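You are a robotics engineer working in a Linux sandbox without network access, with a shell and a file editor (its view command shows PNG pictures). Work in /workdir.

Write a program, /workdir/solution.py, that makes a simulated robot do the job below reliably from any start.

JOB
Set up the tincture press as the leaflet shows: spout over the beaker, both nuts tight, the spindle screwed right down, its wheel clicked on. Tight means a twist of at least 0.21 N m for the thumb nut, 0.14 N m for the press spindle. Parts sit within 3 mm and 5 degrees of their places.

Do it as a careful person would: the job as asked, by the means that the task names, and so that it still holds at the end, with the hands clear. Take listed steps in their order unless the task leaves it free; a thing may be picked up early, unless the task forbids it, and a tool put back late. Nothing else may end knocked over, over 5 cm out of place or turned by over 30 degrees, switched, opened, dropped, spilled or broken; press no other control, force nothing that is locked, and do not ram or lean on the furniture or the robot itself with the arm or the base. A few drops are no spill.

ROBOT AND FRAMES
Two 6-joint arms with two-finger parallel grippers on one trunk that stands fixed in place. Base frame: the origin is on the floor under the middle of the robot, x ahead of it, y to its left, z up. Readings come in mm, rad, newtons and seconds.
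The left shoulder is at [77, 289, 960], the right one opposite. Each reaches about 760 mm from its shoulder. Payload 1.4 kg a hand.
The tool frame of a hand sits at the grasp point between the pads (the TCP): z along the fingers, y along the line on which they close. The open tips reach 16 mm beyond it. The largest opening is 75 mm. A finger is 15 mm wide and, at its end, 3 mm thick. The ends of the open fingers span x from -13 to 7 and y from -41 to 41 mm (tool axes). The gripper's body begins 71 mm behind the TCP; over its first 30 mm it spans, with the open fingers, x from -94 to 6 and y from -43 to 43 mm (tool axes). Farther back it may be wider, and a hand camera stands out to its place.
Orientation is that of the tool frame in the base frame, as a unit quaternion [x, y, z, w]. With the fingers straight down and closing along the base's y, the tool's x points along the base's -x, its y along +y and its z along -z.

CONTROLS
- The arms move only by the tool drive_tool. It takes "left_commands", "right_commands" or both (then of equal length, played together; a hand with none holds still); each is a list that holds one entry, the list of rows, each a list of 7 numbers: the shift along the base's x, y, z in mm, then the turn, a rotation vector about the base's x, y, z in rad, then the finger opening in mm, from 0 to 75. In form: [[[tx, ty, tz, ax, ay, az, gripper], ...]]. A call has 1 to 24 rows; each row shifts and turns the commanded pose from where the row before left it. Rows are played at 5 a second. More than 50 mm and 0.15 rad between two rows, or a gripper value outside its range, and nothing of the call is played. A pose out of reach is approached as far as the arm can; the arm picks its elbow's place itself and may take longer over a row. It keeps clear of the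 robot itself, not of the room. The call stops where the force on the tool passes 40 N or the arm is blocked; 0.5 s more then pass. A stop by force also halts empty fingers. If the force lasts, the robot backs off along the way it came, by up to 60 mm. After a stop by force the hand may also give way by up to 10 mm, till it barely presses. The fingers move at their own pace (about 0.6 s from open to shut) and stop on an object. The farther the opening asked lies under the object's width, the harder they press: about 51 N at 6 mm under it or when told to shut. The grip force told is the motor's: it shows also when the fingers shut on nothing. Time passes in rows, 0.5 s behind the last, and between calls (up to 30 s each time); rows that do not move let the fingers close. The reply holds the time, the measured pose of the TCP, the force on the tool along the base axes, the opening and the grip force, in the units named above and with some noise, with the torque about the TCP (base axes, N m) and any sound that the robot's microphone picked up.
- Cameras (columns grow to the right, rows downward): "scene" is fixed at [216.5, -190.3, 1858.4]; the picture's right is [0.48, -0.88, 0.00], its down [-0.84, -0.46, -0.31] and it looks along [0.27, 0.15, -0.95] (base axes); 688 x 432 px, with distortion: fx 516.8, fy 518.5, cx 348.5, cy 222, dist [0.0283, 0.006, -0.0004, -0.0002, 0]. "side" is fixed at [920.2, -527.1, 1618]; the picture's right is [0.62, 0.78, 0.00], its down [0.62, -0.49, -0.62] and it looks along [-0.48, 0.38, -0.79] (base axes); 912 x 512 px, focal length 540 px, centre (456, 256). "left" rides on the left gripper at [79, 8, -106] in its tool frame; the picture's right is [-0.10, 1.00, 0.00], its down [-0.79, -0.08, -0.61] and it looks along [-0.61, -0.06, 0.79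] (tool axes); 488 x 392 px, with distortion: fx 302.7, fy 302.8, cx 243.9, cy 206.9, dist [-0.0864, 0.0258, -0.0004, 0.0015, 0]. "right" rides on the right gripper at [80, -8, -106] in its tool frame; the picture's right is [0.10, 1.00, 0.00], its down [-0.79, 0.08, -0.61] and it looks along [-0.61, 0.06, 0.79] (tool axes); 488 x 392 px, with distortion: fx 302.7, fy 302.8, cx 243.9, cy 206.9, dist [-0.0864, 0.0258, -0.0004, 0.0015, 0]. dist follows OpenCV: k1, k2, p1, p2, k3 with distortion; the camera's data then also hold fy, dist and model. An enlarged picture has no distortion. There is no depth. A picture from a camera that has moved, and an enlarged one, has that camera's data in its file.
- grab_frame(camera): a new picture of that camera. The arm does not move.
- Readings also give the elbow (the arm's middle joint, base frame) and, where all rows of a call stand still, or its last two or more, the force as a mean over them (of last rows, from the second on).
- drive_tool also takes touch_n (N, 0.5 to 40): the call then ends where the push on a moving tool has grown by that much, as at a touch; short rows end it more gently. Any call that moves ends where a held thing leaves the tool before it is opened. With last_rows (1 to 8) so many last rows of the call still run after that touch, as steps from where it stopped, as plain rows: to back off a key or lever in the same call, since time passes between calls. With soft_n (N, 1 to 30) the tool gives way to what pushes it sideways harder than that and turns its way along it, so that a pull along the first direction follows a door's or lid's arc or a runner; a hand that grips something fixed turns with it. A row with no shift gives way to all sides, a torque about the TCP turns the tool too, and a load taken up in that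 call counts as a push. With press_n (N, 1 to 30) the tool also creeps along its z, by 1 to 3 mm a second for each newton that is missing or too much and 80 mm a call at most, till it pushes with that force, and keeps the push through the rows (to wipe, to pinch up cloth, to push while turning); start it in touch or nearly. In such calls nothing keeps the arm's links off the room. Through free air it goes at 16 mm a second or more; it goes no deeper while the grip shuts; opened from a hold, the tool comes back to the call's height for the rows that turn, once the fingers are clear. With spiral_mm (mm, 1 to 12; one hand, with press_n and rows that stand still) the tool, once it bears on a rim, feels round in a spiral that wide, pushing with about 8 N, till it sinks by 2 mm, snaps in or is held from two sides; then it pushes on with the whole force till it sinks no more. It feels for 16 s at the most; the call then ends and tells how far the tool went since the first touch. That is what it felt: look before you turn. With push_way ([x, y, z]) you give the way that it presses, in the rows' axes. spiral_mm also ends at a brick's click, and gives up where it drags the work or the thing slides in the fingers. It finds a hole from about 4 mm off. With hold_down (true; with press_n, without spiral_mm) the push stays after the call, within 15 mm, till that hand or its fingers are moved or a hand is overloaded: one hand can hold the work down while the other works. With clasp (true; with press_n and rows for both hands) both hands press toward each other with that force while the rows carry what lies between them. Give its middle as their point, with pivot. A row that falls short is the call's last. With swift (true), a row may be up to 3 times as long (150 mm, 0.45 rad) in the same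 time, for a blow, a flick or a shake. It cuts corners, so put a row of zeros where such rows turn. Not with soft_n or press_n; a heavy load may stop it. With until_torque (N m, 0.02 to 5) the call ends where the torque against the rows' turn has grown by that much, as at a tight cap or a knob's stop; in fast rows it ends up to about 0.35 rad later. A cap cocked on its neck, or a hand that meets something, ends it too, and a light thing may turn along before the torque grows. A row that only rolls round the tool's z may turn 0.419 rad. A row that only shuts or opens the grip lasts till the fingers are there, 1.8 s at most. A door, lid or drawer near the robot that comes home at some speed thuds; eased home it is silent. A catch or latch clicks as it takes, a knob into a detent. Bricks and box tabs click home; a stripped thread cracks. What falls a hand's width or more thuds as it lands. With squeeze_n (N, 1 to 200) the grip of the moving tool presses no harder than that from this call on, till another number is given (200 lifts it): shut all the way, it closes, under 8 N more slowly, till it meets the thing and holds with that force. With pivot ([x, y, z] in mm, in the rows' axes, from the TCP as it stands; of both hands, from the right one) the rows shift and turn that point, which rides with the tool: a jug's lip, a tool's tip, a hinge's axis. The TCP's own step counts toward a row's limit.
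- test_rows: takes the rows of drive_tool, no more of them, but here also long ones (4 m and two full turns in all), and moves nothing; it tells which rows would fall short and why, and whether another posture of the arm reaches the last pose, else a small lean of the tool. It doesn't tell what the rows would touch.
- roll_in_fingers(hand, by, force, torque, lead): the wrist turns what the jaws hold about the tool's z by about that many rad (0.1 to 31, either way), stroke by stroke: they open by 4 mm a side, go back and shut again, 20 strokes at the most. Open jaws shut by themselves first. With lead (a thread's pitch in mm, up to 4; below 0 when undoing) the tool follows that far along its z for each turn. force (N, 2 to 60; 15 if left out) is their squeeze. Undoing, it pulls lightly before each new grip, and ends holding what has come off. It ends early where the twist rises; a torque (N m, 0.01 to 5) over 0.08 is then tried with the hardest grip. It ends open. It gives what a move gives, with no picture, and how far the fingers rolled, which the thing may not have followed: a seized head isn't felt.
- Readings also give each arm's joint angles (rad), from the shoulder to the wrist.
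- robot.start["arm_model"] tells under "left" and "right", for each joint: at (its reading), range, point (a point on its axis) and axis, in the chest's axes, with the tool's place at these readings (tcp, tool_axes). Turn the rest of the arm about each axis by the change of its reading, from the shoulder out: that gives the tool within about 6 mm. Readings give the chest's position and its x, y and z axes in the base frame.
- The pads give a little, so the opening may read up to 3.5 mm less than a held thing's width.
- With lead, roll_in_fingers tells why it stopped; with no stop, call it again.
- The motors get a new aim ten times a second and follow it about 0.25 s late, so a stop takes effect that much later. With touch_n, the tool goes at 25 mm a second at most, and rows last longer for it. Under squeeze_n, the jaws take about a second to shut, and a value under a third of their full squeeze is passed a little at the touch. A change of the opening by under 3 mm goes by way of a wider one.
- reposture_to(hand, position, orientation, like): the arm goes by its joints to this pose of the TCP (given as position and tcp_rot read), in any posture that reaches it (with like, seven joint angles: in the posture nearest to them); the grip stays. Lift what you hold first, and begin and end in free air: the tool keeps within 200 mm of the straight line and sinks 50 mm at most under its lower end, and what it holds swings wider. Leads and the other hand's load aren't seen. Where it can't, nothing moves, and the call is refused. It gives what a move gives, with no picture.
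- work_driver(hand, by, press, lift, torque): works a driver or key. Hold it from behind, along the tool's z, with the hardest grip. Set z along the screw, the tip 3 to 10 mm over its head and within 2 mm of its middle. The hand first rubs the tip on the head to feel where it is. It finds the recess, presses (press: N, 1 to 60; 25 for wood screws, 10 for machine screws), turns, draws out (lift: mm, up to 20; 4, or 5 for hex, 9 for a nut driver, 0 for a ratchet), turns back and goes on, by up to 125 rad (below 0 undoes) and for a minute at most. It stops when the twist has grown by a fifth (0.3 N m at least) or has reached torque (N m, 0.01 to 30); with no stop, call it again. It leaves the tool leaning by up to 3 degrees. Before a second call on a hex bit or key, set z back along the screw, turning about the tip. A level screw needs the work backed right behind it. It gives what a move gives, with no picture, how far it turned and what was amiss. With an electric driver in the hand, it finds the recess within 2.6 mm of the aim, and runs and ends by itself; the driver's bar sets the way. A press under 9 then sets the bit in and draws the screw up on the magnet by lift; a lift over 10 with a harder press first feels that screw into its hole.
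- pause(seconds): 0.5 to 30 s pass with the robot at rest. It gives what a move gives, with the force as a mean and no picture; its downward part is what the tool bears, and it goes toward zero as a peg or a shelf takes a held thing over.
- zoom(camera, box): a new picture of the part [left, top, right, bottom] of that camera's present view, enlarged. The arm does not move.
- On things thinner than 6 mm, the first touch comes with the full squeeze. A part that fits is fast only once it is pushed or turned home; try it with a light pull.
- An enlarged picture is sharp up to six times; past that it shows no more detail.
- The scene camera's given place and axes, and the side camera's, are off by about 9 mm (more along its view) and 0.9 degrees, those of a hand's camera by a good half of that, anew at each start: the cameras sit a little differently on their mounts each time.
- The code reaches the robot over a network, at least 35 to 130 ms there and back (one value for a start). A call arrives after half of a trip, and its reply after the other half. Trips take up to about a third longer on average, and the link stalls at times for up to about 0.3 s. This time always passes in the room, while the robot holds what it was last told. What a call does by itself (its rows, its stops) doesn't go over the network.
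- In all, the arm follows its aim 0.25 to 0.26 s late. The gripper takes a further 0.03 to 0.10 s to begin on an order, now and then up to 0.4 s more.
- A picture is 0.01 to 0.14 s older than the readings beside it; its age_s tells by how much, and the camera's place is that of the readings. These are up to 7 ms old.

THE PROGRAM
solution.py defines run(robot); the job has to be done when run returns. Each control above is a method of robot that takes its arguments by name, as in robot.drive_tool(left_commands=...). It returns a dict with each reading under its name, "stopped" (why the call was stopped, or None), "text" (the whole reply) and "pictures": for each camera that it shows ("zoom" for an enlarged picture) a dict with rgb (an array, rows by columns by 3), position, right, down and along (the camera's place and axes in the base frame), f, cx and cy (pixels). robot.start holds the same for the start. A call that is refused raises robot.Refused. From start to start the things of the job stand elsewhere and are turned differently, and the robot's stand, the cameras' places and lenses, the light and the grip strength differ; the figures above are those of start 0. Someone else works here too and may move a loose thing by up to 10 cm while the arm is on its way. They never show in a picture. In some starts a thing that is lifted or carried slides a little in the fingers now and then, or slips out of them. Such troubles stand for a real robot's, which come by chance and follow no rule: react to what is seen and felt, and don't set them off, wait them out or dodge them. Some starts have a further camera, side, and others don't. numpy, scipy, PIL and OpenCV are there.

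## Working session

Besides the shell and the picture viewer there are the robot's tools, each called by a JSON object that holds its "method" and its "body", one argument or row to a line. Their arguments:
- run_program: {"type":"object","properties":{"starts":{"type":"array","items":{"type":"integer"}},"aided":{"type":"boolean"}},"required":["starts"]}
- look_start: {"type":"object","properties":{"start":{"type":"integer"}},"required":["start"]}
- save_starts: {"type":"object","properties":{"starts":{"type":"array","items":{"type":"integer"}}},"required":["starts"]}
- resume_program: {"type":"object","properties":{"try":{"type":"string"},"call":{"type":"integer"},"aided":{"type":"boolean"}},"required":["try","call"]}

Start 0 reads:
t: 0.0
left_position: [311.9, 114.6, 977.5]
left_tcp_rot: [0.002, 1.0, -0.005, 0.0]
left_contact_force: [0.0, 0.3, -1.1]
left_moment: [-0.03, 0.0, 0.03]
left_gripper_width: 74.7
left_finger_force: 0.1
left_joint angles: [0.555, 0.291, 0.0, 1.499, 1.346, 1.562, 0.552]
left_elbow: [139.0, 246.9, 1212.4]
right_position: [248.8, -475.4, 1023.2]
right_tcp_rot: [0.002, 1.0, -0.007, 0.0]
right_contact_force: [-0.3, 0.3, 0.2]
right_moment: [-0.01, -0.01, 0.0]
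right_gripper_width: 75.0
right_finger_force: 0.0
right_joint angles: [-0.641, 0.077, 0.0, 1.573, 1.484, 1.581, -0.637]
right_elbow: [92.2, -323.5, 1223.7]
chest position: [-0.2, 0.0, 960.0]
chest axes: [[1.0, 0.0, 0.0], [0.0, 1.0, 0.0], [0.0, 0.0, 1.0]]
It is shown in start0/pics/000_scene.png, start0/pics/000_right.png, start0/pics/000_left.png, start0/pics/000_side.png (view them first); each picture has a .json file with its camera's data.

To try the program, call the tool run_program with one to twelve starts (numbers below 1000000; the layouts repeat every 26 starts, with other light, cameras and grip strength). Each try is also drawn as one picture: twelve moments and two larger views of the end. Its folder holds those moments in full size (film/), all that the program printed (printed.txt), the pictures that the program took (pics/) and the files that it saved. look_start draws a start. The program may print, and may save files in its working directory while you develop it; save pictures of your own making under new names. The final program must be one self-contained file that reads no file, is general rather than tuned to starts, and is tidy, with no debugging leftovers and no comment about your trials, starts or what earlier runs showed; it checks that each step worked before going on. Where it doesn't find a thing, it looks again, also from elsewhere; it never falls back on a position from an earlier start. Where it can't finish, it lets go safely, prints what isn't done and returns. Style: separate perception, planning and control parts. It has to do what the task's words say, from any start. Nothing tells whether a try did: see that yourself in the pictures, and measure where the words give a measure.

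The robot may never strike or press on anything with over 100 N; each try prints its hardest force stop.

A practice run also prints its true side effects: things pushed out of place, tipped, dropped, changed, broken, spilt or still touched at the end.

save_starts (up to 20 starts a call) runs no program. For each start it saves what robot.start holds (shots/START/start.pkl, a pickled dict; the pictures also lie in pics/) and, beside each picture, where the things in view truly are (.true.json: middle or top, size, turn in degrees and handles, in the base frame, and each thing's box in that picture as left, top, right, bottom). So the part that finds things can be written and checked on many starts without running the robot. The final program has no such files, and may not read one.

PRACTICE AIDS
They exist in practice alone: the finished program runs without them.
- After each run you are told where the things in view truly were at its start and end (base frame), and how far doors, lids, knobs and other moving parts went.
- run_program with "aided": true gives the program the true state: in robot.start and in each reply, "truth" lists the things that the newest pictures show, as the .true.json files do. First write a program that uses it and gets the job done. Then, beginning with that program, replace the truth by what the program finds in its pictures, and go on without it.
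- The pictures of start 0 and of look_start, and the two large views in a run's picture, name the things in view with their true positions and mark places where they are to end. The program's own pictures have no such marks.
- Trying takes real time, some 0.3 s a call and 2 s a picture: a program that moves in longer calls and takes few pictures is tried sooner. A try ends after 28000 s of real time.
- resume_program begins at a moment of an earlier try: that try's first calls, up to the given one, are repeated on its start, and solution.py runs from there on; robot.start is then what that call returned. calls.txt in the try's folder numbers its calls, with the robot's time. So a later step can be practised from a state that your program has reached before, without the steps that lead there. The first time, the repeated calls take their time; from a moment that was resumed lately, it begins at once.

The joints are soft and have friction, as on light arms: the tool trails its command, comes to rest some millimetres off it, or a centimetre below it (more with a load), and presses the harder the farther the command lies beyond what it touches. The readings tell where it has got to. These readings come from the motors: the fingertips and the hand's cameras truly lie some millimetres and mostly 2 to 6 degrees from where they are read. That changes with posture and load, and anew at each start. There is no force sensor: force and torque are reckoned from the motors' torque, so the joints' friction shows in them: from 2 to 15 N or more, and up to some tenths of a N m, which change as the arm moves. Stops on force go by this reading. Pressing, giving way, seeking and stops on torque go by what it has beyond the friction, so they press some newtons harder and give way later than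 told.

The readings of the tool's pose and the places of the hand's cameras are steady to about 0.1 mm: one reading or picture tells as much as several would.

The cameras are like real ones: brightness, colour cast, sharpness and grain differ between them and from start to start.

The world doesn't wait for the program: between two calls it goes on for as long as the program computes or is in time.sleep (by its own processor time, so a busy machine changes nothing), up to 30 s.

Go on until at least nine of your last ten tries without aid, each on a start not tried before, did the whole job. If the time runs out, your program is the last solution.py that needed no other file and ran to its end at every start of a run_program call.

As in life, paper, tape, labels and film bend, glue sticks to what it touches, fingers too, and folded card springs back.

```bash
cd /workdir; ls -laR . | head -60; for f in start0/pics/*.json; do echo $f; cat $f; echo; done; nproc; free -g; python3 -V; pip list 2>/dev/null
```

```text
.:
total 16
drwxr-xr-x  4 agent agent 4096 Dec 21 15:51 .
drwxr-xr-x 22 root  root  4096 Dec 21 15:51 ..
drwxr-xr-x  2 agent agent 4096 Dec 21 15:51 pics
drwxr-xr-x  3 agent agent 4096 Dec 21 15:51 start0

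./pics:
total 8
drwxr-xr-x 2 agent agent 4096 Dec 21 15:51 .
drwxr-xr-x 4 agent agent 4096 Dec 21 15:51 ..

./start0:
total 12
drwxr-xr-x 3 agent agent 4096 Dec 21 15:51 .
drwxr-xr-x 4 agent agent 4096 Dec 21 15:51 ..
drwxr-xr-x 2 agent agent 4096 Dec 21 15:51 pics

./start0/pics:
total 1656
drwxr-xr-x 2 agent agent   4096 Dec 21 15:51 .
drwxr-xr-x 3 agent agent   4096 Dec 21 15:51 ..
-rw-r--r-- 1 agent agent    277 Jan  1  1970 000_left.json
-rw-r--r-- 1 agent agent 252900 Jan  1  1970 000_left.png
-rw-r--r-- 1 agent agent    276 Jan  1  1970 000_right.json
-rw-r--r-- 1 agent agent 259638 Jan  1  1970 000_right.png
-rw-r--r-- 1 agent agent    275 Jan  1  1970 000_scene.json
-rw-r--r-- 1 agent agent 451261 Jan  1  1970 000_scene.png
-rw-r--r-- 1 agent agent    195 Jan  1  1970 000_side.json
-rw-r--r-- 1 agent agent 700163 Jan  1  1970 000_side.png
start0/pics/000_left.json
{"position": [232.1, 123.7, 1084.6], "right": [0.1012, 0.9948, -0.0086], "down": [0.7863, -0.0746, 0.6133], "along": [0.6095, -0.0688, -0.7898], "f": 302.7, "cx": 243.9, "cy": 206.9, "fy": 302.8, "dist": [-0.0864, 0.0258, -0.0004, 0.0015, 0], "model": "radial", "age_s": 0.029}
start0/pics/000_right.json
{"position": [169.1, -481.4, 1129.0], "right": [-0.0937, 0.9956, -0.013], "down": [0.7862, 0.0821, 0.6124], "along": [0.6107, 0.0472, -0.7905], "f": 302.7, "cx": 243.9, "cy": 206.9, "fy": 302.8, "dist": [-0.0864, 0.0258, -0.0004, 0.0015, 0], "model": "radial", "age_s": 0.044}
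start0/pics/000_scene.json
{"position": [216.5, -190.3, 1858.4], "right": [0.4797, -0.8774, 0.0], "down": [-0.8351, -0.4566, -0.3068], "along": [0.2692, 0.1472, -0.9518], "f": 516.8, "cx": 348.5, "cy": 222.0, "fy": 518.5, "dist": [0.0283, 0.006, -0.0004, -0.0002, 0], "model": "radial", "age_s": 0.108}
start0/pics/000_side.json
{"position": [920.2, -527.1, 1618.0], "right": [0.6249, 0.7807, 0.0], "down": [0.6154, -0.4926, -0.6153], "along": [-0.4804, 0.3845, -0.7883], "f": 540.3, "cx": 456.0, "cy": 256.0, "age_s": 0.07}
2
               total        used        free      shared  buff/cache   available
Mem:               3           0           3           0           0           3
Swap:              0           0           0
Python 3.13.15
```

View /workdir/start0/pics/000_scene.png

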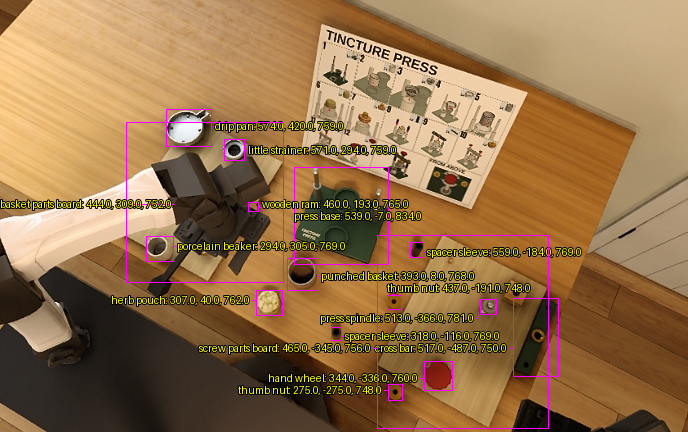

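View /workdir/start0/pics/000_side.png

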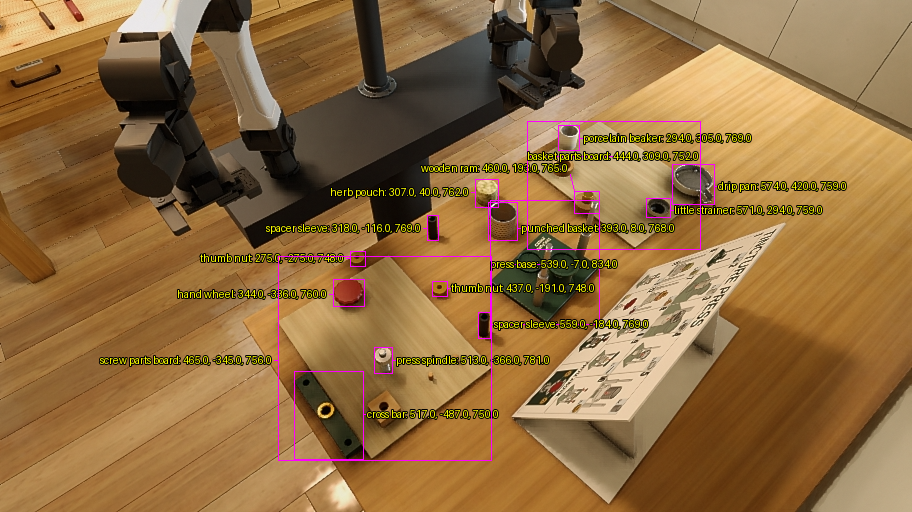

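View /workdir/start0/pics/000_left.png

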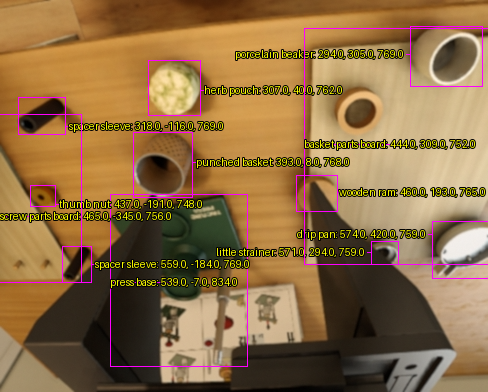

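View /workdir/start0/pics/000_right.png

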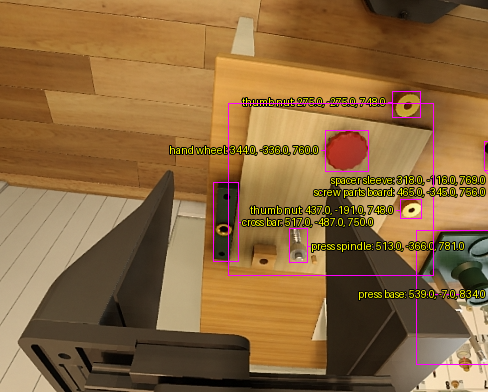

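```bash
cd /workdir; cat > solution.py <<'EOF'
import numpy as np
from PIL import Image
def run(robot):
    print(robot.start.keys())
    print(robot.start['text'])
    print(robot.start.get('truth'))
    print(robot.start['arm_model'])
    i=0
    for box in ([300,15,540,215],[305,30,425,130],[410,55,530,155],[295,85,415,185],[390,120,510,220],[280,150,400,280]):
        r=robot.zoom(camera='scene',box=box)
        p=r['pictures']['zoom']
        print({k:(v if k!='rgb' else v.shape) for k,v in p.items()})
        Image.fromarray(p['rgb']).save(f'z{i}.png'); i+=1
    print(r['text'])
EOF
```

```text
(no output)
```

{"method": "run_program", "body": {
  "starts": [0],
  "aided": true
}}

```text
start 0: the program ran to its end; ended at 2 s after 6 calls; force stops 0; side effects: none; picture: runs/001_start0/film.png
truly, at the start (base frame, mm): press base middle [539.0, -7.0, 834.0], turned -81.0 degrees; porcelain beaker middle [294.0, 305.0, 769.0], turned 46.0 degrees; little strainer middle [571.0, 294.0, 759.0], turned -75.0 degrees; drip pan middle [574.0, 420.0, 759.0], turned 69.0 degrees; punched basket middle [393.0, 8.0, 768.0], turned -167.0 degrees; herb pouch middle [307.0, 40.0, 762.0], turned -19.0 degrees; wooden ram middle [460.0, 193.0, 765.0], turned 66.0 degrees; spacer sleeve middle [559.0, -184.0, 769.0], turned -33.0 degrees; spacer sleeve middle [318.0, -116.0, 769.0], turned 149.0 degrees; cross bar middle [517.0, -487.0, 750.0], turned 1.0 degrees; thumb nut middle [437.0, -191.0, 748.0], turned -14.0 degrees; thumb nut middle [275.0, -275.0, 748.0], turned 96.0 degrees; press spindle middle [513.0, -366.0, 781.0], turned 101.0 degrees; hand wheel middle [344.0, -336.0, 760.0], turned -17.0 degrees; basket parts board middle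 [444.0, 309.0, 752.0], turned -90.0 degrees; screw parts board middle [465.0, -345.0, 756.0], turned -90.0 degrees
truly, at the end (base frame, mm): press base middle [539.0, -7.0, 834.0], turned -81.0 degrees; porcelain beaker middle [294.0, 305.0, 769.0], turned 46.0 degrees; little strainer middle [571.0, 294.0, 759.0], turned -75.0 degrees; drip pan middle [574.0, 420.0, 759.0], turned 69.0 degrees; punched basket middle [393.0, 8.0, 768.0], turned -167.0 degrees; herb pouch middle [307.0, 40.0, 762.0], turned -19.0 degrees; wooden ram middle [460.0, 193.0, 765.0], turned 66.0 degrees; spacer sleeve middle [559.0, -184.0, 769.0], turned -33.0 degrees; spacer sleeve middle [318.0, -116.0, 769.0], turned 149.0 degrees; cross bar middle [517.0, -487.0, 750.0], turned 1.0 degrees; thumb nut middle [437.0, -191.0, 748.0], turned -14.0 degrees; thumb nut middle [275.0, -275.0, 748.0], turned 96.0 degrees; press spindle middle [513.0, -366.0, 781.0], turned 101.0 degrees; hand wheel middle [344.0, -336.0, 760.0], turned -17.0 degrees; basket parts board middle [444.0, 309.0, 752.0], turned -90.0 degrees; screw parts board middle [465.0, -345.0, 756.0], turned -90.0 degrees
 False, False, False, False, False], 'tcp': [311.9, 114.6, 17.5], 'tool_axes': [[-1.0, 0.0035, 0.0009], [0.0035, 0.9999, -0.0101], [-0.0009, -0.0101, -0.9999]]}, 'right': {'at': [-0.64054, 0.07697, 0.0, 1.57324, 1.48283, 1.58197, -0.63739], 'range': [[-2.58309, 3.01942], [-1.53589, 2.05949], [0.0, 0.0], [0.03491, 3.05433], [-1.53589, 1.53589], [0.03491, 3.10669], [-2.05949, 2.05949]], 'point': [[60.0, -300.0, -40.9], [76.0, -311.9, 0.0], [76.0, -311.9, 0.0], [92.3, -324.1, 263.2], [292.0, -472.9, 303.6], [324.1, -496.9, 229.9], [292.4, -473.8, 194.3]], 'axis': [[0.0, 0.0, 1.0], [0.5977, 0.8017, 0.0], [0.0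, 0.0, 0.0], [0.5977, 0.8017, 0.0], [0.5977, 0.8017, 0.0], [-0.8017, 0.5976, -0.0084], [0.0001, -0.014, -0.9999]], 'slides': [False, False, False, False, False, False, False], 'tcp': [248.5, -475.5, 63.3], 'tool_axes': [[-1.0, 0.0033, -0.0001], [0.0033, 0.9999, -0.014], [0.0001, -0.014, -0.9999]]}}
{'position': array([ 216.5, -190.3, 1858.4]), 'right': array([ 0.4797, -0.8774,  0.    ]), 'down': array([-0.8351, -0.4566, -0.3068]), 'along': array([ 0.2692,  0.1472, -0.9518]), 'f': 1129.1, 'cx': 188.5, 'cy': 448.2, 'age_s': 0.095, 'rgb': (433, 688, 3)}
{'position': array([ 216.5, -190.3, 1858.4]), 'right': array([ 0.4797, -0.8774,  0.    ]), 'down': array([-0.8351, -0.4566, -0.3068]), 'along': array([ 0.2692,  0.1472, -0.9518]), 'f': 2261.1, 'cx': 271.8, 'cy': 833.5, 'age_s': 0.108, 'rgb': (433, 688, 3)}
{'position': array([ 216.5, -190.3, 1858.4]), 'right': array([ 0.4797, -0.8774,  0.    ]), 'down': array([-0.8351, -0.4566, -0.3068]), 'along': array([ 0.2692,  0.1472, -0.9518]), 'f': 2253.7, 'cx': -183.8, 'cy': 722.9, 'age_s': 0.121, 'rgb': (433, 688, 3)}
{'position': array([ 216.5, -190.3, 1858.4]), 'right': array([ 0.4797, -0.8774,  0.    ]), 'down': array([-0.8351, -0.4566, -0.3068]), 'along': array([ 0.2692,  0.1472, -0.9518]), 'f': 2253.7, 'cx': 315.5, 'cy': 593.8, 'age_s': 0.097, 'rgb': (433, 688, 3)}
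{'position': array([ 216.5, -190.3, 1858.4]), 'right': array([ 0.4797, -0.8774,  0.    ]), 'down': array([-0.8351, -0.4566, -0.3068]), 'along': array([ 0.2692,  0.1472, -0.9518]), 'f': 2248.1, 'cx': -96.5, 'cy': 441.6, 'age_s': 0.093, 'rgb': (433, 688, 3)}
{'position': array([ 216.5, -190.3, 1858.4]), 'right': array([ 0.4797, -0.8774,  0.    ]), 'down': array([-0.8351, -0.4566, -0.3068]), 'along': array([ 0.2692,  0.1472, -0.9518]), 'f': 1729.6, 'cx': 372.2, 'cy': 239.7, 'age_s': 0.08, 'rgb': (433, 688, 3)}
3.35 times; it has an f, cx and cy of its own
```

{"method": "save_starts", "body": {
  "starts": [0,1,2,3,4,5,6,7,8,9,10,11,12]
}}

```text
shots/0: start.pkl, pics/000_scene.true.json, pics/000_right.true.json, pics/000_left.true.json, pics/000_side.true.json
shots/1: start.pkl, pics/000_scene.true.json, pics/000_right.true.json, pics/000_left.true.json, pics/000_side.true.json
shots/2: start.pkl, pics/000_scene.true.json, pics/000_right.true.json, pics/000_left.true.json, pics/000_side.true.json
shots/3: start.pkl, pics/000_scene.true.json, pics/000_right.true.json, pics/000_left.true.json, pics/000_side.true.json
shots/4: start.pkl, pics/000_scene.true.json, pics/000_right.true.json, pics/000_left.true.json, pics/000_side.true.json
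shots/5: start.pkl, pics/000_scene.true.json, pics/000_right.true.json, pics/000_left.true.json, pics/000_side.true.json
shots/6: start.pkl, pics/000_scene.true.json, pics/000_right.true.json, pics/000_left.true.json, pics/000_side.true.json
shots/7: start.pkl, pics/000_scene.true.json, pics/000_right.true.json, pics/000_left.true.json, pics/000_side.true.json
shots/8: start.pkl, pics/000_scene.true.json, pics/000_right.true.json, pics/000_left.true.json, pics/000_side.true.json
shots/9: start.pkl, pics/000_scene.true.json, pics/000_right.true.json, pics/000_left.true.json, pics/000_side.true.json
shots/10: start.pkl, pics/000_scene.true.json, pics/000_right.true.json, pics/000_left.true.json, pics/000_side.true.json
shots/11: start.pkl, pics/000_scene.true.json, pics/000_right.true.json, pics/000_left.true.json, pics/000_side.true.json
shots/12: start.pkl, pics/000_scene.true.json, pics/000_right.true.json, pics/000_left.true.json, pics/000_side.true.json
```

```bash
cd /workdir; ls -R runs/001_start0 | head -50; cat runs/001_start0/printed.txt | head -c 9000; ls shots/0 shots/0/pics; for i in $(seq 0 12); do ls shots/$i/pics | grep -c png; done
```

```text
runs/001_start0:
calls.txt
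film
film.png
pics
printed.txt
solution.py
z0.png
z1.png
z2.png
z3.png
z4.png
z5.png

runs/001_start0/film:
00_0s.png
01_0s.png
02_0s.png
03_0s.png
04_0s.png
05_0s.png
06_2s.png
07_2s.png
08_2s.png
09_2s.png
10_2s.png
11_2s.png

runs/001_start0/pics:
000_left.json
000_left.png
000_right.json
000_right.png
000_scene.json
000_scene.png
000_side.json
000_side.png
001_zoom.json
001_zoom.png
002_zoom.json
002_zoom.png
003_zoom.json
003_zoom.png
004_zoom.json
004_zoom.png
005_zoom.json
005_zoom.png
006_zoom.json
006_zoom.png
dict_keys(['stopped', 'text', 't', 'left_position', 'left_tcp_rot', 'left_contact_force', 'left_moment', 'left_gripper_width', 'left_finger_force', 'left_joint angles', 'left_elbow', 'right_position', 'right_tcp_rot', 'right_contact_force', 'right_moment', 'right_gripper_width', 'right_finger_force', 'right_joint angles', 'right_elbow', 'chest position', 'chest axes', 'truth', 'pictures', 'arm_model'])
t: 0.0
left_position: [311.9, 114.6, 977.5]
left_tcp_rot: [0.002, 1.0, -0.005, 0.0]
left_contact_force: [0.0, 0.3, -1.1]
left_moment: [-0.03, 0.0, 0.03]
left_gripper_width: 74.7
left_finger_force: 0.1
left_joint angles: [0.555, 0.291, 0.0, 1.499, 1.346, 1.562, 0.552]
left_elbow: [139.0, 246.9, 1212.4]
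right_position: [248.8, -475.4, 1023.2]
right_tcp_rot: [0.002, 1.0, -0.007, 0.0]
right_contact_force: [-0.3, 0.3, 0.2]
right_moment: [-0.01, -0.01, 0.0]
right_gripper_width: 75.0
right_finger_force: 0.0
right_joint angles: [-0.641, 0.077, 0.0, 1.573, 1.484, 1.581, -0.637]
right_elbow: [92.2, -323.5, 1223.7]
chest position: [-0.2, 0.0, 960.0]
chest axes: [[1.0, 0.0, 0.0], [0.0, 1.0, 0.0], [0.0, 0.0, 1.0]]
[{'name': 'press base', 'centre': [539.0, -7.0, 834.0], 'size': [176.0, 138.0, 189.0], 'yaw': -81.0, 'tilt': 0, 'foot_top_z': [740.0, 929.0]}, {'name': 'porcelain beaker', 'centre': [294.0, 305.0, 769.0], 'size': [44.0, 44.0, 42.0], 'yaw': 46.0, 'tilt': 0, 'foot_top_z': [748.0, 790.0]}, {'name': 'little strainer', 'centre': [571.0, 294.0, 759.0], 'size': [47.0, 47.0, 23.0], 'yaw': -75.0, 'tilt': 0, 'foot_top_z': [748.0, 771.0]}, {'name': 'drip pan', 'centre': [574.0, 420.0, 759.0], 'size': [84.0, 108.0, 23.0], 'yaw': 69.0, 'tilt': 0, 'foot_top_z': [748.0, 771.0]}, {'name': 'punched basket', 'centre': [393.0, 8.0, 768.0], 'size': [58.0, 58.0, 56.0], 'yaw': -167.0, 'tilt': 0, 'foot_top_z': [740.0, 796.0]}, {'name': 'herb pouch', 'centre': [307.0, 40.0, 762.0], 'size': [48.0, 48.0, 44.0], 'yaw': -19.0, 'tilt': 0, 'foot_top_z': [740.0, 784.0]}, {'name': 'wooden ram', 'centre': [460.0, 193.0, 765.0], 'size': [51.0, 51.0, 34.0], 'yaw': 66.0, 'tilt': 0, 'foot_top_z': [748.0, 782.0]}, {'name': 'spacer sleeve', 'centre': [559.0, -184.0, 769.0], 'size': [20.0, 20.0, 58.0], 'yaw': -33.0, 'tilt': 0, 'foot_top_z': [740.0, 798.0]}, {'name': 'spacer sleeve', 'centre': [318.0, -116.0, 769.0], 'size': [20.0, 20.0, 58.0], 'yaw': 149.0, 'tilt': 0, 'foot_top_z': [740.0, 798.0]}, {'name': 'cross bar', 'centre': [517.0, -487.0, 750.0], 'size': [164.0, 30.0, 21.0], 'yaw': 1.0, 'tilt': 0, 'foot_top_z':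 [740.0, 761.0]}, {'name': 'thumb nut', 'centre': [437.0, -191.0, 748.0], 'size': [30.0, 30.0, 16.0], 'yaw': -14.0, 'tilt': 0, 'foot_top_z': [740.0, 756.0]}, {'name': 'thumb nut', 'centre': [275.0, -275.0, 748.0], 'size': [30.0, 30.0, 16.0], 'yaw': 96.0, 'tilt': 0, 'foot_top_z': [740.0, 756.0]}, {'name': 'press spindle', 'centre': [513.0, -366.0, 781.0], 'size': [28.0, 28.0, 67.0], 'yaw': 101.0, 'tilt': 0, 'foot_top_z': [748.0, 815.0]}, {'name': 'hand wheel', 'centre': [344.0, -336.0, 760.0], 'size': [57.0, 57.0, 24.0], 'yaw': -17.0, 'tilt': 0, 'foot_top_z': [748.0, 772.0]}, {'name': 'basket parts board', 'centre': [444.0, 309.0, 752.0], 'size': [250.0, 320.0, 25.0], 'yaw': -90.0, 'tilt': 0, 'foot_top_z': [740.0, 765.0]}, {'name': 'screw parts board', 'centre': [465.0, -345.0, 756.0], 'size': [250.0, 320.0, 32.0], 'yaw': -90.0, 'tilt': 0, 'foot_top_z': [740.0, 772.0]}]
{'left': {'at': [0.55571, 0.29199, 0.0, 1.49941, 1.34565, 1.56172, 0.55222], 'range': [[-2.58309, 3.01942], [-1.53589, 2.05949], [0.0, 0.0], [0.03491, 3.05433], [-1.53589, 1.53589], [0.03491, 3.10669], [-2.05949, 2.05949]], 'point': [[60.0, 300.0, -40.9], [77.0, 289.4, 0.0], [77.0, 289.4, 0.0], [141.5, 249.3, 252.8], [355.8, 116.3, 257.8], [389.6, 95.3, 184.0], [356.0, 115.8, 148.5]], 'axis': [[0.0, 0.0, -1.0], [0.5276, 0.8495, 0.0], [0.0, 0.0, 0.0], [0.5276, 0.8495, 0.0], [0.5276, 0.8495, 0.0], [0.8495, -0.5276, 0.0046], [0.0009, 0.0101, 0.9999]], 'slides': [False, False, False, False, False, False, False], 'tcp': [311.9, 114.6, 17.5], 'tool_axes': [[-1.0, 0.0035, 0.0009], [0.0035, 0.9999, -0.0101], [-0.0009, -0.0101, -0.9999]]}, 'right': {'at': [-0.64054, 0.07697, 0.0, 1.57324, 1.48283, 1.58197, -0.63739], 'range': [[-2.58309, 3.01942], [-1.53589, 2.05949], [0.0, 0.0], [0.03491, 3.05433], [-1.53589, 1.53589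], [0.03491, 3.10669], [-2.05949, 2.05949]], 'point': [[60.0, -300.0, -40.9], [76.0, -311.9, 0.0], [76.0, -311.9, 0.0], [92.3, -324.1, 263.2], [292.0, -472.9, 303.6], [324.1, -496.9, 229.9], [292.4, -473.8, 194.3]], 'axis': [[0.0, 0.0, 1.0], [0.5977, 0.8017, 0.0], [0.0, 0.0, 0.0], [0.5977, 0.8017, 0.0], [0.5977, 0.8017, 0.0], [-0.8017, 0.5976, -0.0084], [0.0001, -0.014, -0.9999]], 'slides': [False, False, False, False, False, False, False], 'tcp': [248.5, -475.5, 63.3], 'tool_axes': [[-1.0, 0.0033, -0.0001], [0.0033, 0.9999, -0.014], [0.0001, -0.014, -0.9999]]}}
{'position': array([ 216.5, -190.3, 1858.4]), 'right': array([ 0.4797, -0.8774,  0.    ]), 'down': array([-0.8351, -0.4566, -0.3068]), 'along': array([ 0.2692,  0.1472, -0.9518]), 'f': 1129.1, 'cx': 188.5, 'cy': 448.2, 'age_s': 0.095, 'rgb': (433, 688, 3)}
{'position': array([ 216.5, -190.3, 1858.4]), 'right': array([ 0.4797, -0.8774,  0.    ]), 'down': array([-0.8351, -0.4566, -0.3068]), 'along': array([ 0.2692,  0.1472, -0.9518]), 'f': 2261.1, 'cx': 271.8, 'cy': 833.5, 'age_s': 0.108, 'rgb': (433, 688, 3)}
{'position': array([ 216.5, -190.3, 1858.4]), 'right': array([ 0.4797, -0.8774,  0.    ]), 'down': array([-0.8351, -0.4566, -0.3068]), 'along': array([ 0.2692,  0.1472, -0.9518]), 'f': 2253.7, 'cx': -183.8, 'cy': 722.9, 'age_s': 0.121, 'rgb': (433, 688, 3)}
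{'position': array([ 216.5, -190.3, 1858.4]), 'right': array([ 0.4797, -0.8774,  0.    ]), 'down': array([-0.8351, -0.4566, -0.3068]), 'along': array([ 0.2692,  0.1472, -0.9518]), 'f': 2253.7, 'cx': 315.5, 'cy': 593.8, 'age_s': 0.097, 'rgb': (433, 688, 3)}
{'position': array([ 216.5, -190.3, 1858.4]), 'right': array([ 0.4797, -0.8774,  0.    ]), 'down': array([-0.8351, -0.4566, -0.3068]), 'along': array([ 0.2692,  0.1472, -0.9518]), 'f': 2248.1, 'cx': -96.5, 'cy': 441.6, 'age_s': 0.093, 'rgb': (433, 688, 3)}
{'position': array([ 216.5, -190.3, 1858.4]), 'right': array([ 0.4797, -0.8774,  0.    ]), 'down': array([-0.8351, -0.4566, -0.3068]), 'along': array([ 0.2692,  0.1472, -0.9518]), 'f': 1729.6, 'cx': 372.2, 'cy': 239.7, 'age_s': 0.08, 'rgb': (433, 688, 3)}
3.35 times; it has an f, cx and cy of its own
shots/0:
pics
start.pkl

shots/0/pics:
000_left.json
000_left.png
000_left.true.json
000_right.json
000_right.png
000_right.true.json
000_scene.json
000_scene.png
000_scene.true.json
000_side.json
000_side.png
000_side.true.json
4
4
4
4
4
4
4
4
4
4
4
4
4
```

View /workdir/runs/001_start0/z0.png

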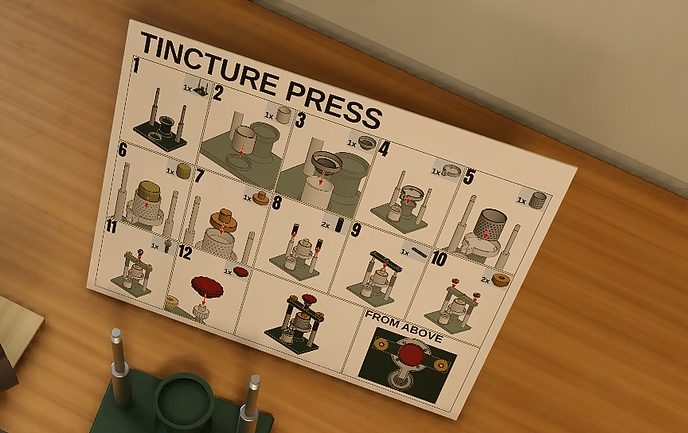

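View /workdir/runs/001_start0/z1.png

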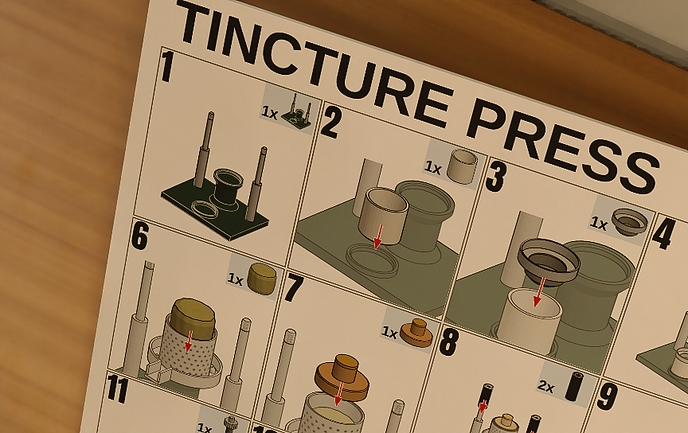

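View /workdir/runs/001_start0/z2.png

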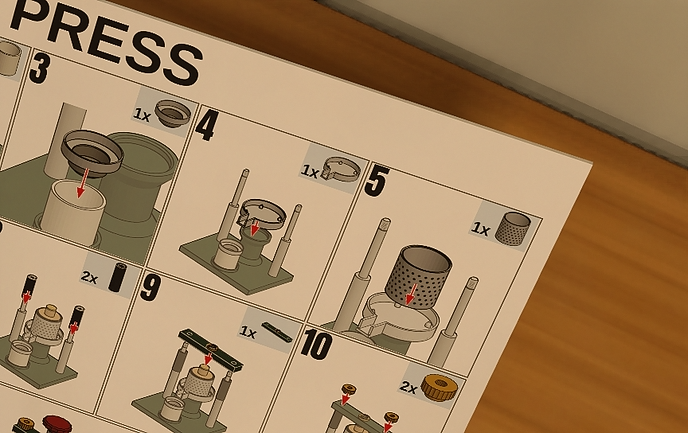

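View /workdir/runs/001_start0/z3.png

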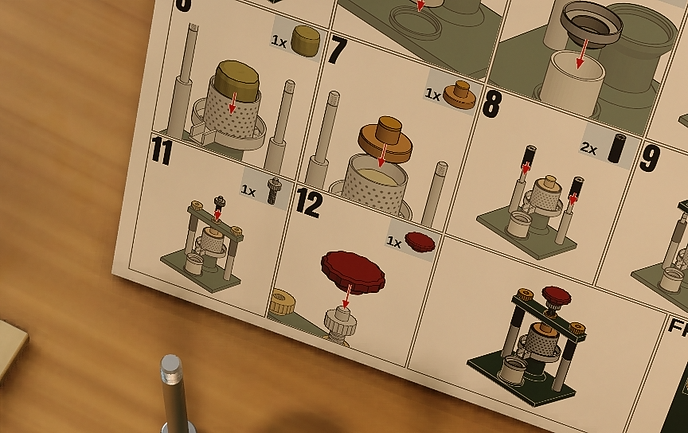

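View /workdir/runs/001_start0/z4.png

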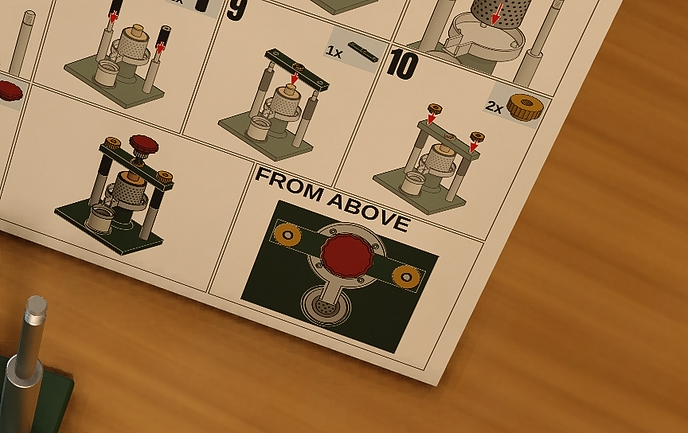

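View /workdir/runs/001_start0/z5.png

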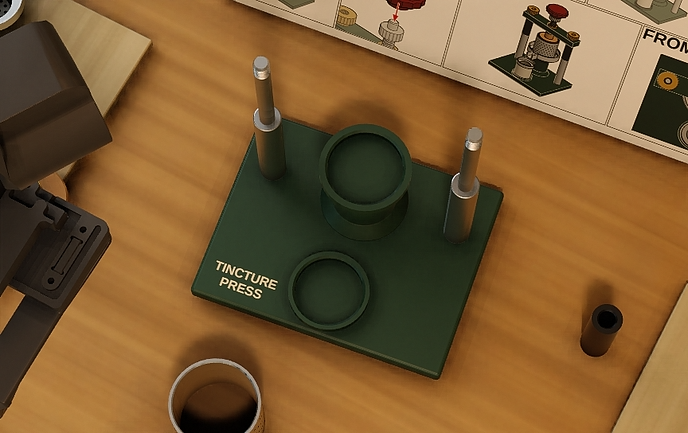

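{"method": "save_starts", "body": {
  "starts": [13,14,15]
}}

```text
shots/13: start.pkl, pics/000_scene.true.json, pics/000_right.true.json, pics/000_left.true.json, pics/000_side.true.json
shots/14: start.pkl, pics/000_scene.true.json, pics/000_right.true.json, pics/000_left.true.json, pics/000_side.true.json
shots/15: start.pkl, pics/000_scene.true.json, pics/000_right.true.json, pics/000_left.true.json, pics/000_side.true.json
```

```bash
cd /workdir; cat > /tmp/a.py <<'EOF'
import json,pickle,numpy as np
from PIL import Image
ims=[]
for s in range(1,13):
    st=pickle.load(open(f'shots/{s}/start.pkl','rb'))
    ims.append(Image.fromarray(st['pictures']['scene']['rgb']))
    T={}
    for c in ['scene','side','left','right']:
        try: j=json.load(open(f'shots/{s}/pics/000_{c}.true.json'))
        except Exception as e: print(s,'no',c); continue
        if s==1 and c=='scene': print(json.dumps(j)[:600])
    print(s, {k:(v['rgb'].shape[:2], round(v['f'])) for k,v in st['pictures'].items()}, st['pictures']['scene']['position'], st['chest position'])
W=Image.new('RGB',(688*2,432*3))
for i,im in enumerate(ims[:6]): W.paste(im.resize((688,432)),((i%2)*688,(i//2)*432))
W.save('/tmp/m1.png')
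for i,im in enumerate(ims[6:]): W.paste(im.resize((688,432)),((i%2)*688,(i//2)*432))
W.save('/tmp/m2.png')
EOF
python3 /tmp/a.py
```

```text
{"time_s": 0.0, "things": [{"name": "press base", "centre": [314.0, 43.0, 834.0], "size": [176.0, 138.0, 189.0], "yaw": -83.0, "tilt": 0, "foot_top_z": [740.0, 929.0], "box": [351, 193, 427, 247]}, {"name": "porcelain beaker", "centre": [360.0, 198.0, 769.0], "size": [44.0, 44.0, 42.0], "yaw": -25.0, "tilt": 0, "foot_top_z": [748.0, 790.0], "box": [441, 226, 463, 250]}, {"name": "little strainer", "centre": [293.0, -99.0, 751.0], "size": [47.0, 47.0, 23.0], "yaw": -165.0, "tilt": 0, "foot_top_z": [740.0, 763.0], "box": [322, 197, 340, 215]}, {"name": "drip pan", "centre": [497.0, 83.0, 751.0],
1 {'scene': ((432, 688), 454), 'right': ((392, 488), 303), 'left': ((392, 488), 303), 'side': ((512, 912), 703)} [ 756.1   -7.1 1786. ] [0.1, -0.0, 960.1]
2 {'scene': ((432, 688), 506), 'right': ((392, 488), 303), 'left': ((392, 488), 303), 'side': ((512, 912), 703)} [ 295.2 -110.4 1930.3] [-0.0, 0.1, 960.2]
3 {'scene': ((432, 688), 585), 'right': ((392, 488), 303), 'left': ((392, 488), 303), 'side': ((512, 912), 494)} [ 573.7  171.1 2234.7] [0.1, 0.2, 960.0]
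4 {'scene': ((432, 688), 376), 'right': ((392, 488), 303), 'left': ((392, 488), 303), 'side': ((512, 912), 526)} [ 223.3 -139.7 1867.5] [0.0, 0.1, 960.0]
5 {'scene': ((432, 688), 483), 'right': ((392, 488), 303), 'left': ((392, 488), 303), 'side': ((512, 912), 532)} [ 276.6   38.4 1896.8] [-0.0, 0.1, 960.0]
6 {'scene': ((432, 688), 585), 'right': ((392, 488), 303), 'left': ((392, 488), 303), 'side': ((512, 912), 494)} [ -95.4  312.6 2169.3] [0.0, -0.1, 959.8]
7 {'scene': ((432, 688), 554), 'right': ((392, 488), 303), 'left': ((392, 488), 303), 'side': ((512, 912), 703)} [ 216.7    9.5 1870.7] [0.1, 0.1, 960.0]
8 {'scene': ((432, 688), 381), 'right': ((392, 488), 303), 'left': ((392, 488), 303), 'side': ((512, 912), 703)} [ 566.6  -30.2 1870.8] [0.2, 0.1, 960.0]
9 {'scene': ((432, 688), 585), 'right': ((392, 488), 303), 'left': ((392, 488), 303), 'side': ((512, 912), 585)} [  12.5 -340.3 2147.7] [-0.1, -0.0, 960.0]
10 {'scene': ((432, 688), 585), 'right': ((392, 488), 303), 'left': ((392, 488), 303), 'side': ((512, 912), 703)} [-269.1  336.9 2210.8] [-0.1, -0.1, 960.0]
11 {'scene': ((432, 688), 484), 'right': ((392, 488), 303), 'left': ((392, 488), 303), 'side': ((512, 912), 522)} [ 639.1  -88.1 1896.9] [-0.1, 0.1, 960.0]
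12 {'scene': ((432, 688), 429), 'right': ((392, 488), 303), 'left': ((392, 488), 303), 'side': ((512, 912), 690)} [ 228.2  258.4 1912.6] [0.0, -0.0, 960.0]
```

View /tmp/m1.png

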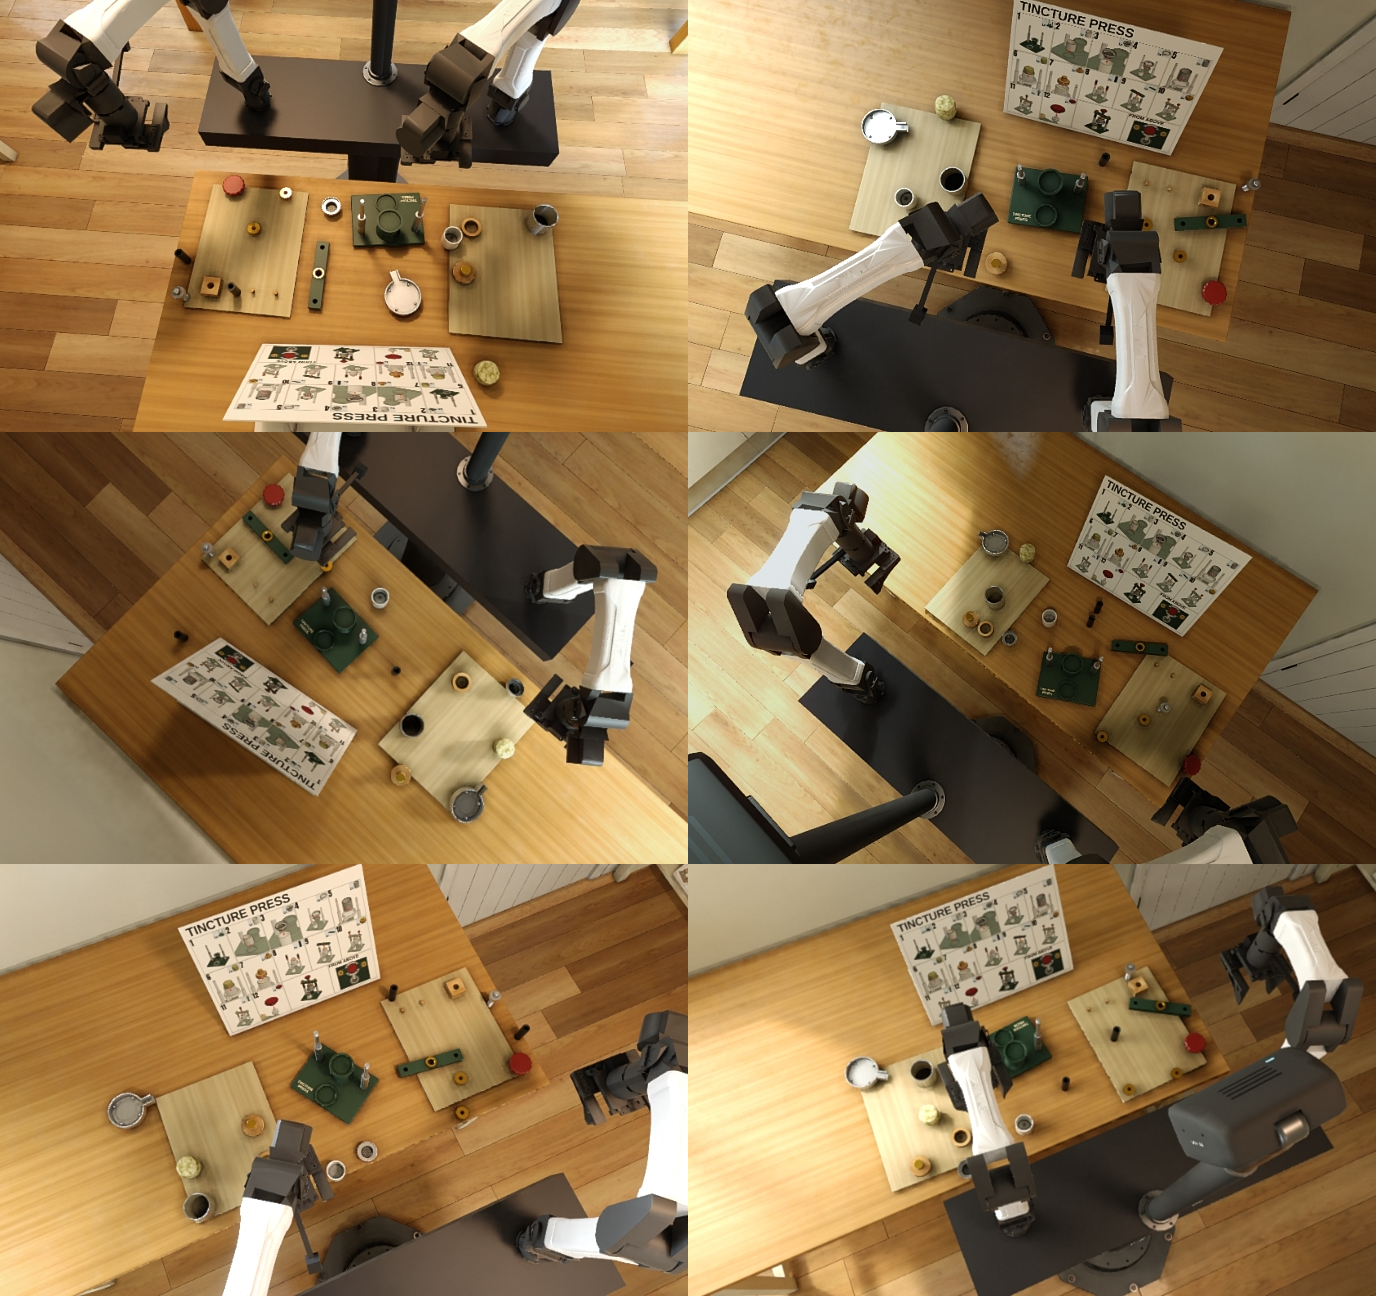

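View /tmp/m2.png

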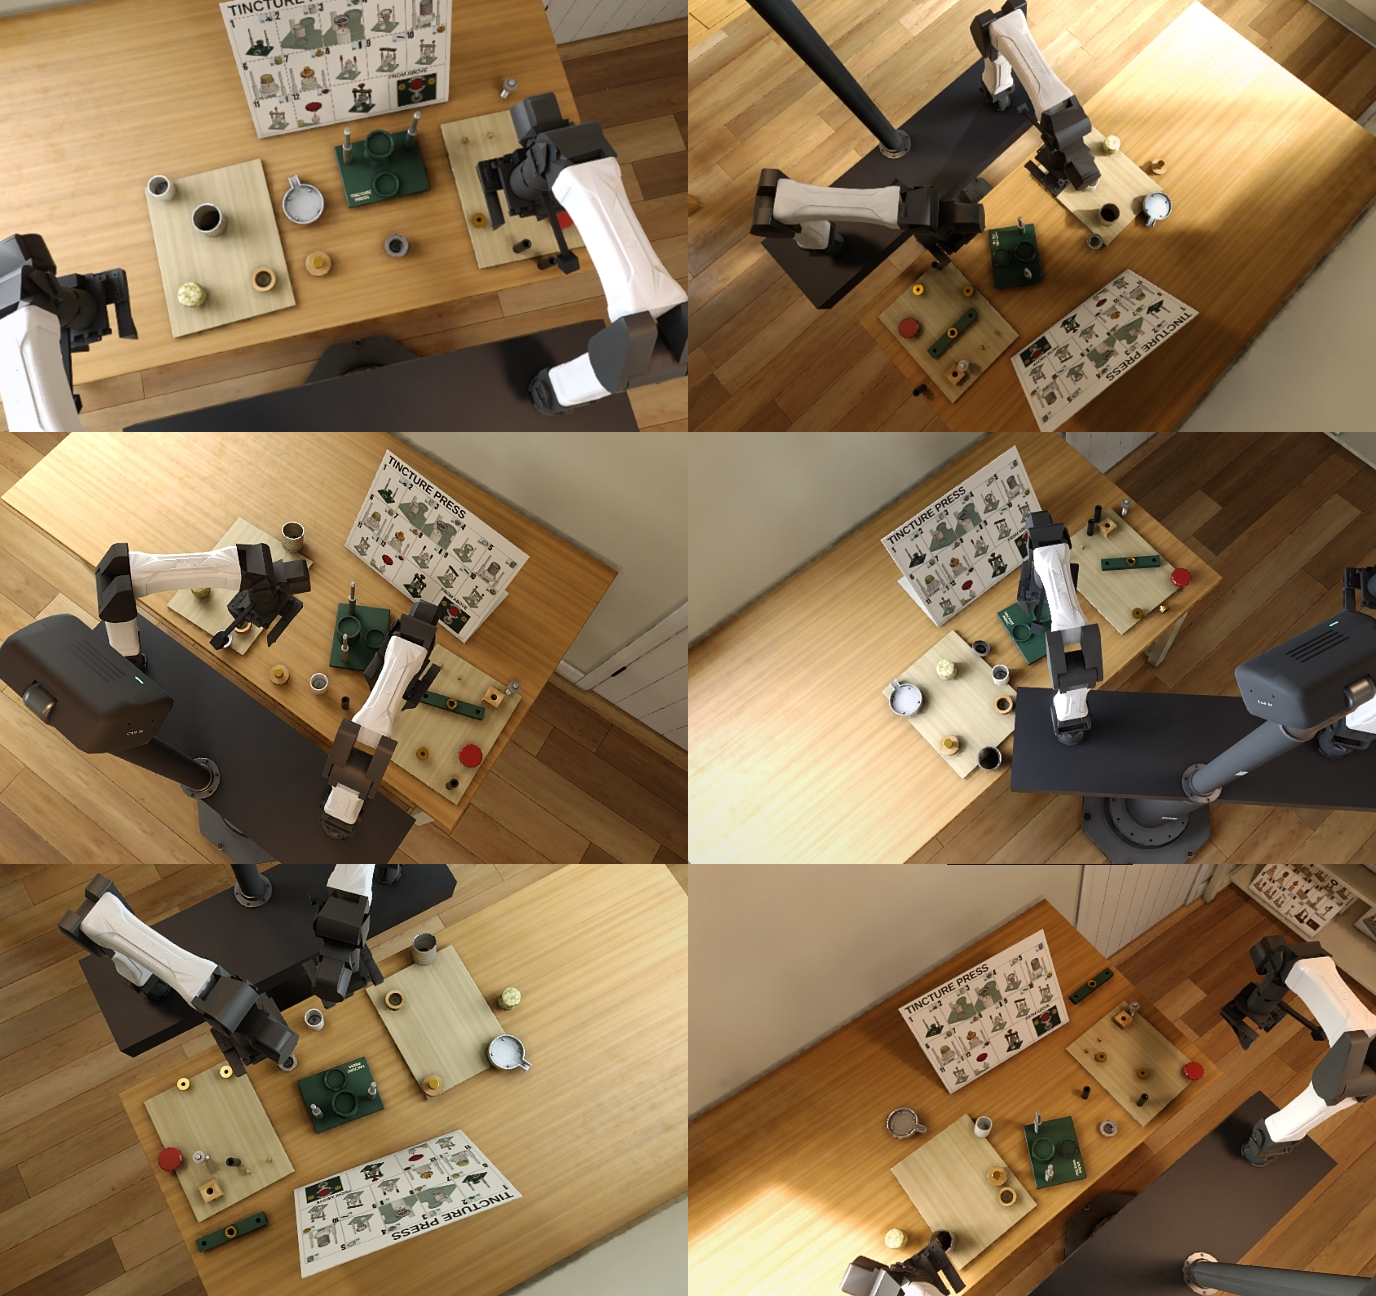

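```bash
cd /workdir; mkdir -p dev; cat > dev/lib0.py <<'EOF'
import numpy as np, time, pickle, os
from scipy.spatial.transform import Rotation as Rot
def Rdown(yaw, pitch=0.0):
    """fingers down; yaw about base z; pitch>0 turns camera toward straight down"""
    R0=np.array([[-1,0,0],[0,1,0],[0,0,-1.]])
    return Rot.from_euler('z',yaw).as_matrix()@Rot.from_euler('y',pitch).as_matrix()@R0
class Bot:
    def __init__(s,robot):
        s.r=robot; s.last=robot.start; s.log=[]; s.grip={'left':75,'right':75}
    def pose(s,h):
        return np.array(s.last[h+'_position'],float), Rot.from_quat(s.last[h+'_tcp_rot']).as_matrix()
    def call(s,name,**k):
        t=time.time(); r=getattr(s.r,name)(**k); s.dt=time.time()-t
        if 'left_position' in r: s.last=r
        return r
    def rows(s,h,p,R,step=40,astep=0.13):
        p0,R0=s.pose(h); d=np.array(p,float)-p0; rv=Rot.from_matrix(R@R0.T).as_rotvec()
        n=int(max(1,np.ceil(np.linalg.norm(d)/step),np.ceil(np.linalg.norm(rv)/astep)))
        return [[*(d/n),*(rv/n),s.grip[h]]]*n
    def move(s,h,p,R,step=40,**k):
        rows=[[float(x) for x in r] for r in s.rows(h,p,R,step)]
        for i in range(0,len(rows),24):
            r=s.call('drive_tool',**{h+'_commands':[rows[i:i+24]]},**k)
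        q,Q=s.pose(h)
        print('move',h,np.round(p),'err',np.round(q-p,1),np.round(np.degrees(Rot.from_matrix(Q@R.T).as_rotvec()),1),r['stopped'],list(r.get('pictures',{})),'dt %.1f'%s.dt,'t',r['t'])
        return r
    def snap(s,cam,box=None,tag=''):
        r=s.call('grab_frame',camera=cam) if box is None else s.call('zoom',camera=cam,box=[int(b) for b in box])
        p=dict(r['pictures'][cam if box is None else 'zoom']); p['cam']=cam; p['tag']=tag; p['box']=box
        p['read']={k:v for k,v in s.last.items() if k not in('pictures','text','arm_model')}
        s.log.append(p); return p
    def save(s): pickle.dump(dict(log=s.log,start=s.r.start),open('log.pkl','wb'))
EOF
cat dev/lib0.py > solution.py; cat >> solution.py <<'EOF'
def run(robot):
    b=Bot(robot)
    print(os.getcwd(), os.listdir('.'), os.path.exists('/workdir/dev'), os.cpu_count())
    r=b.move('right',[250,-450,1100],Rdown(-0.6)); print(r['text']); print(r.keys())
    r=b.move('left',[350,100,1050],Rdown(0))
    p=b.snap('left'); print(b.dt, b.last['text'], {k:v for k,v in p.items() if k not in('rgb','read')})
    for pos,yaw,pit in [([430,0,1010],0,0),([430,0,1010],0,0.3),([480,0,1000],0,0.6),([480,80,1010],-1.0,0.3),([480,-80,1010],0.7,0.3)]:
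        b.move('left',pos,Rdown(yaw,pit)); b.move('left',pos,Rdown(yaw,pit))
        b.snap('left'); p=b.snap('left',[0,0,488,392]); print({k:v for k,v in p.items() if k not in('rgb','read')},p['rgb'].shape)
    b.snap('side'); 
    r=b.call('test_rows',left_commands=[[[300,0,0,0,0,0,75],[0,0,0,0,0,2.5,75]]]); print(r)
    b.save()
EOF
```

```text
(no output)
```

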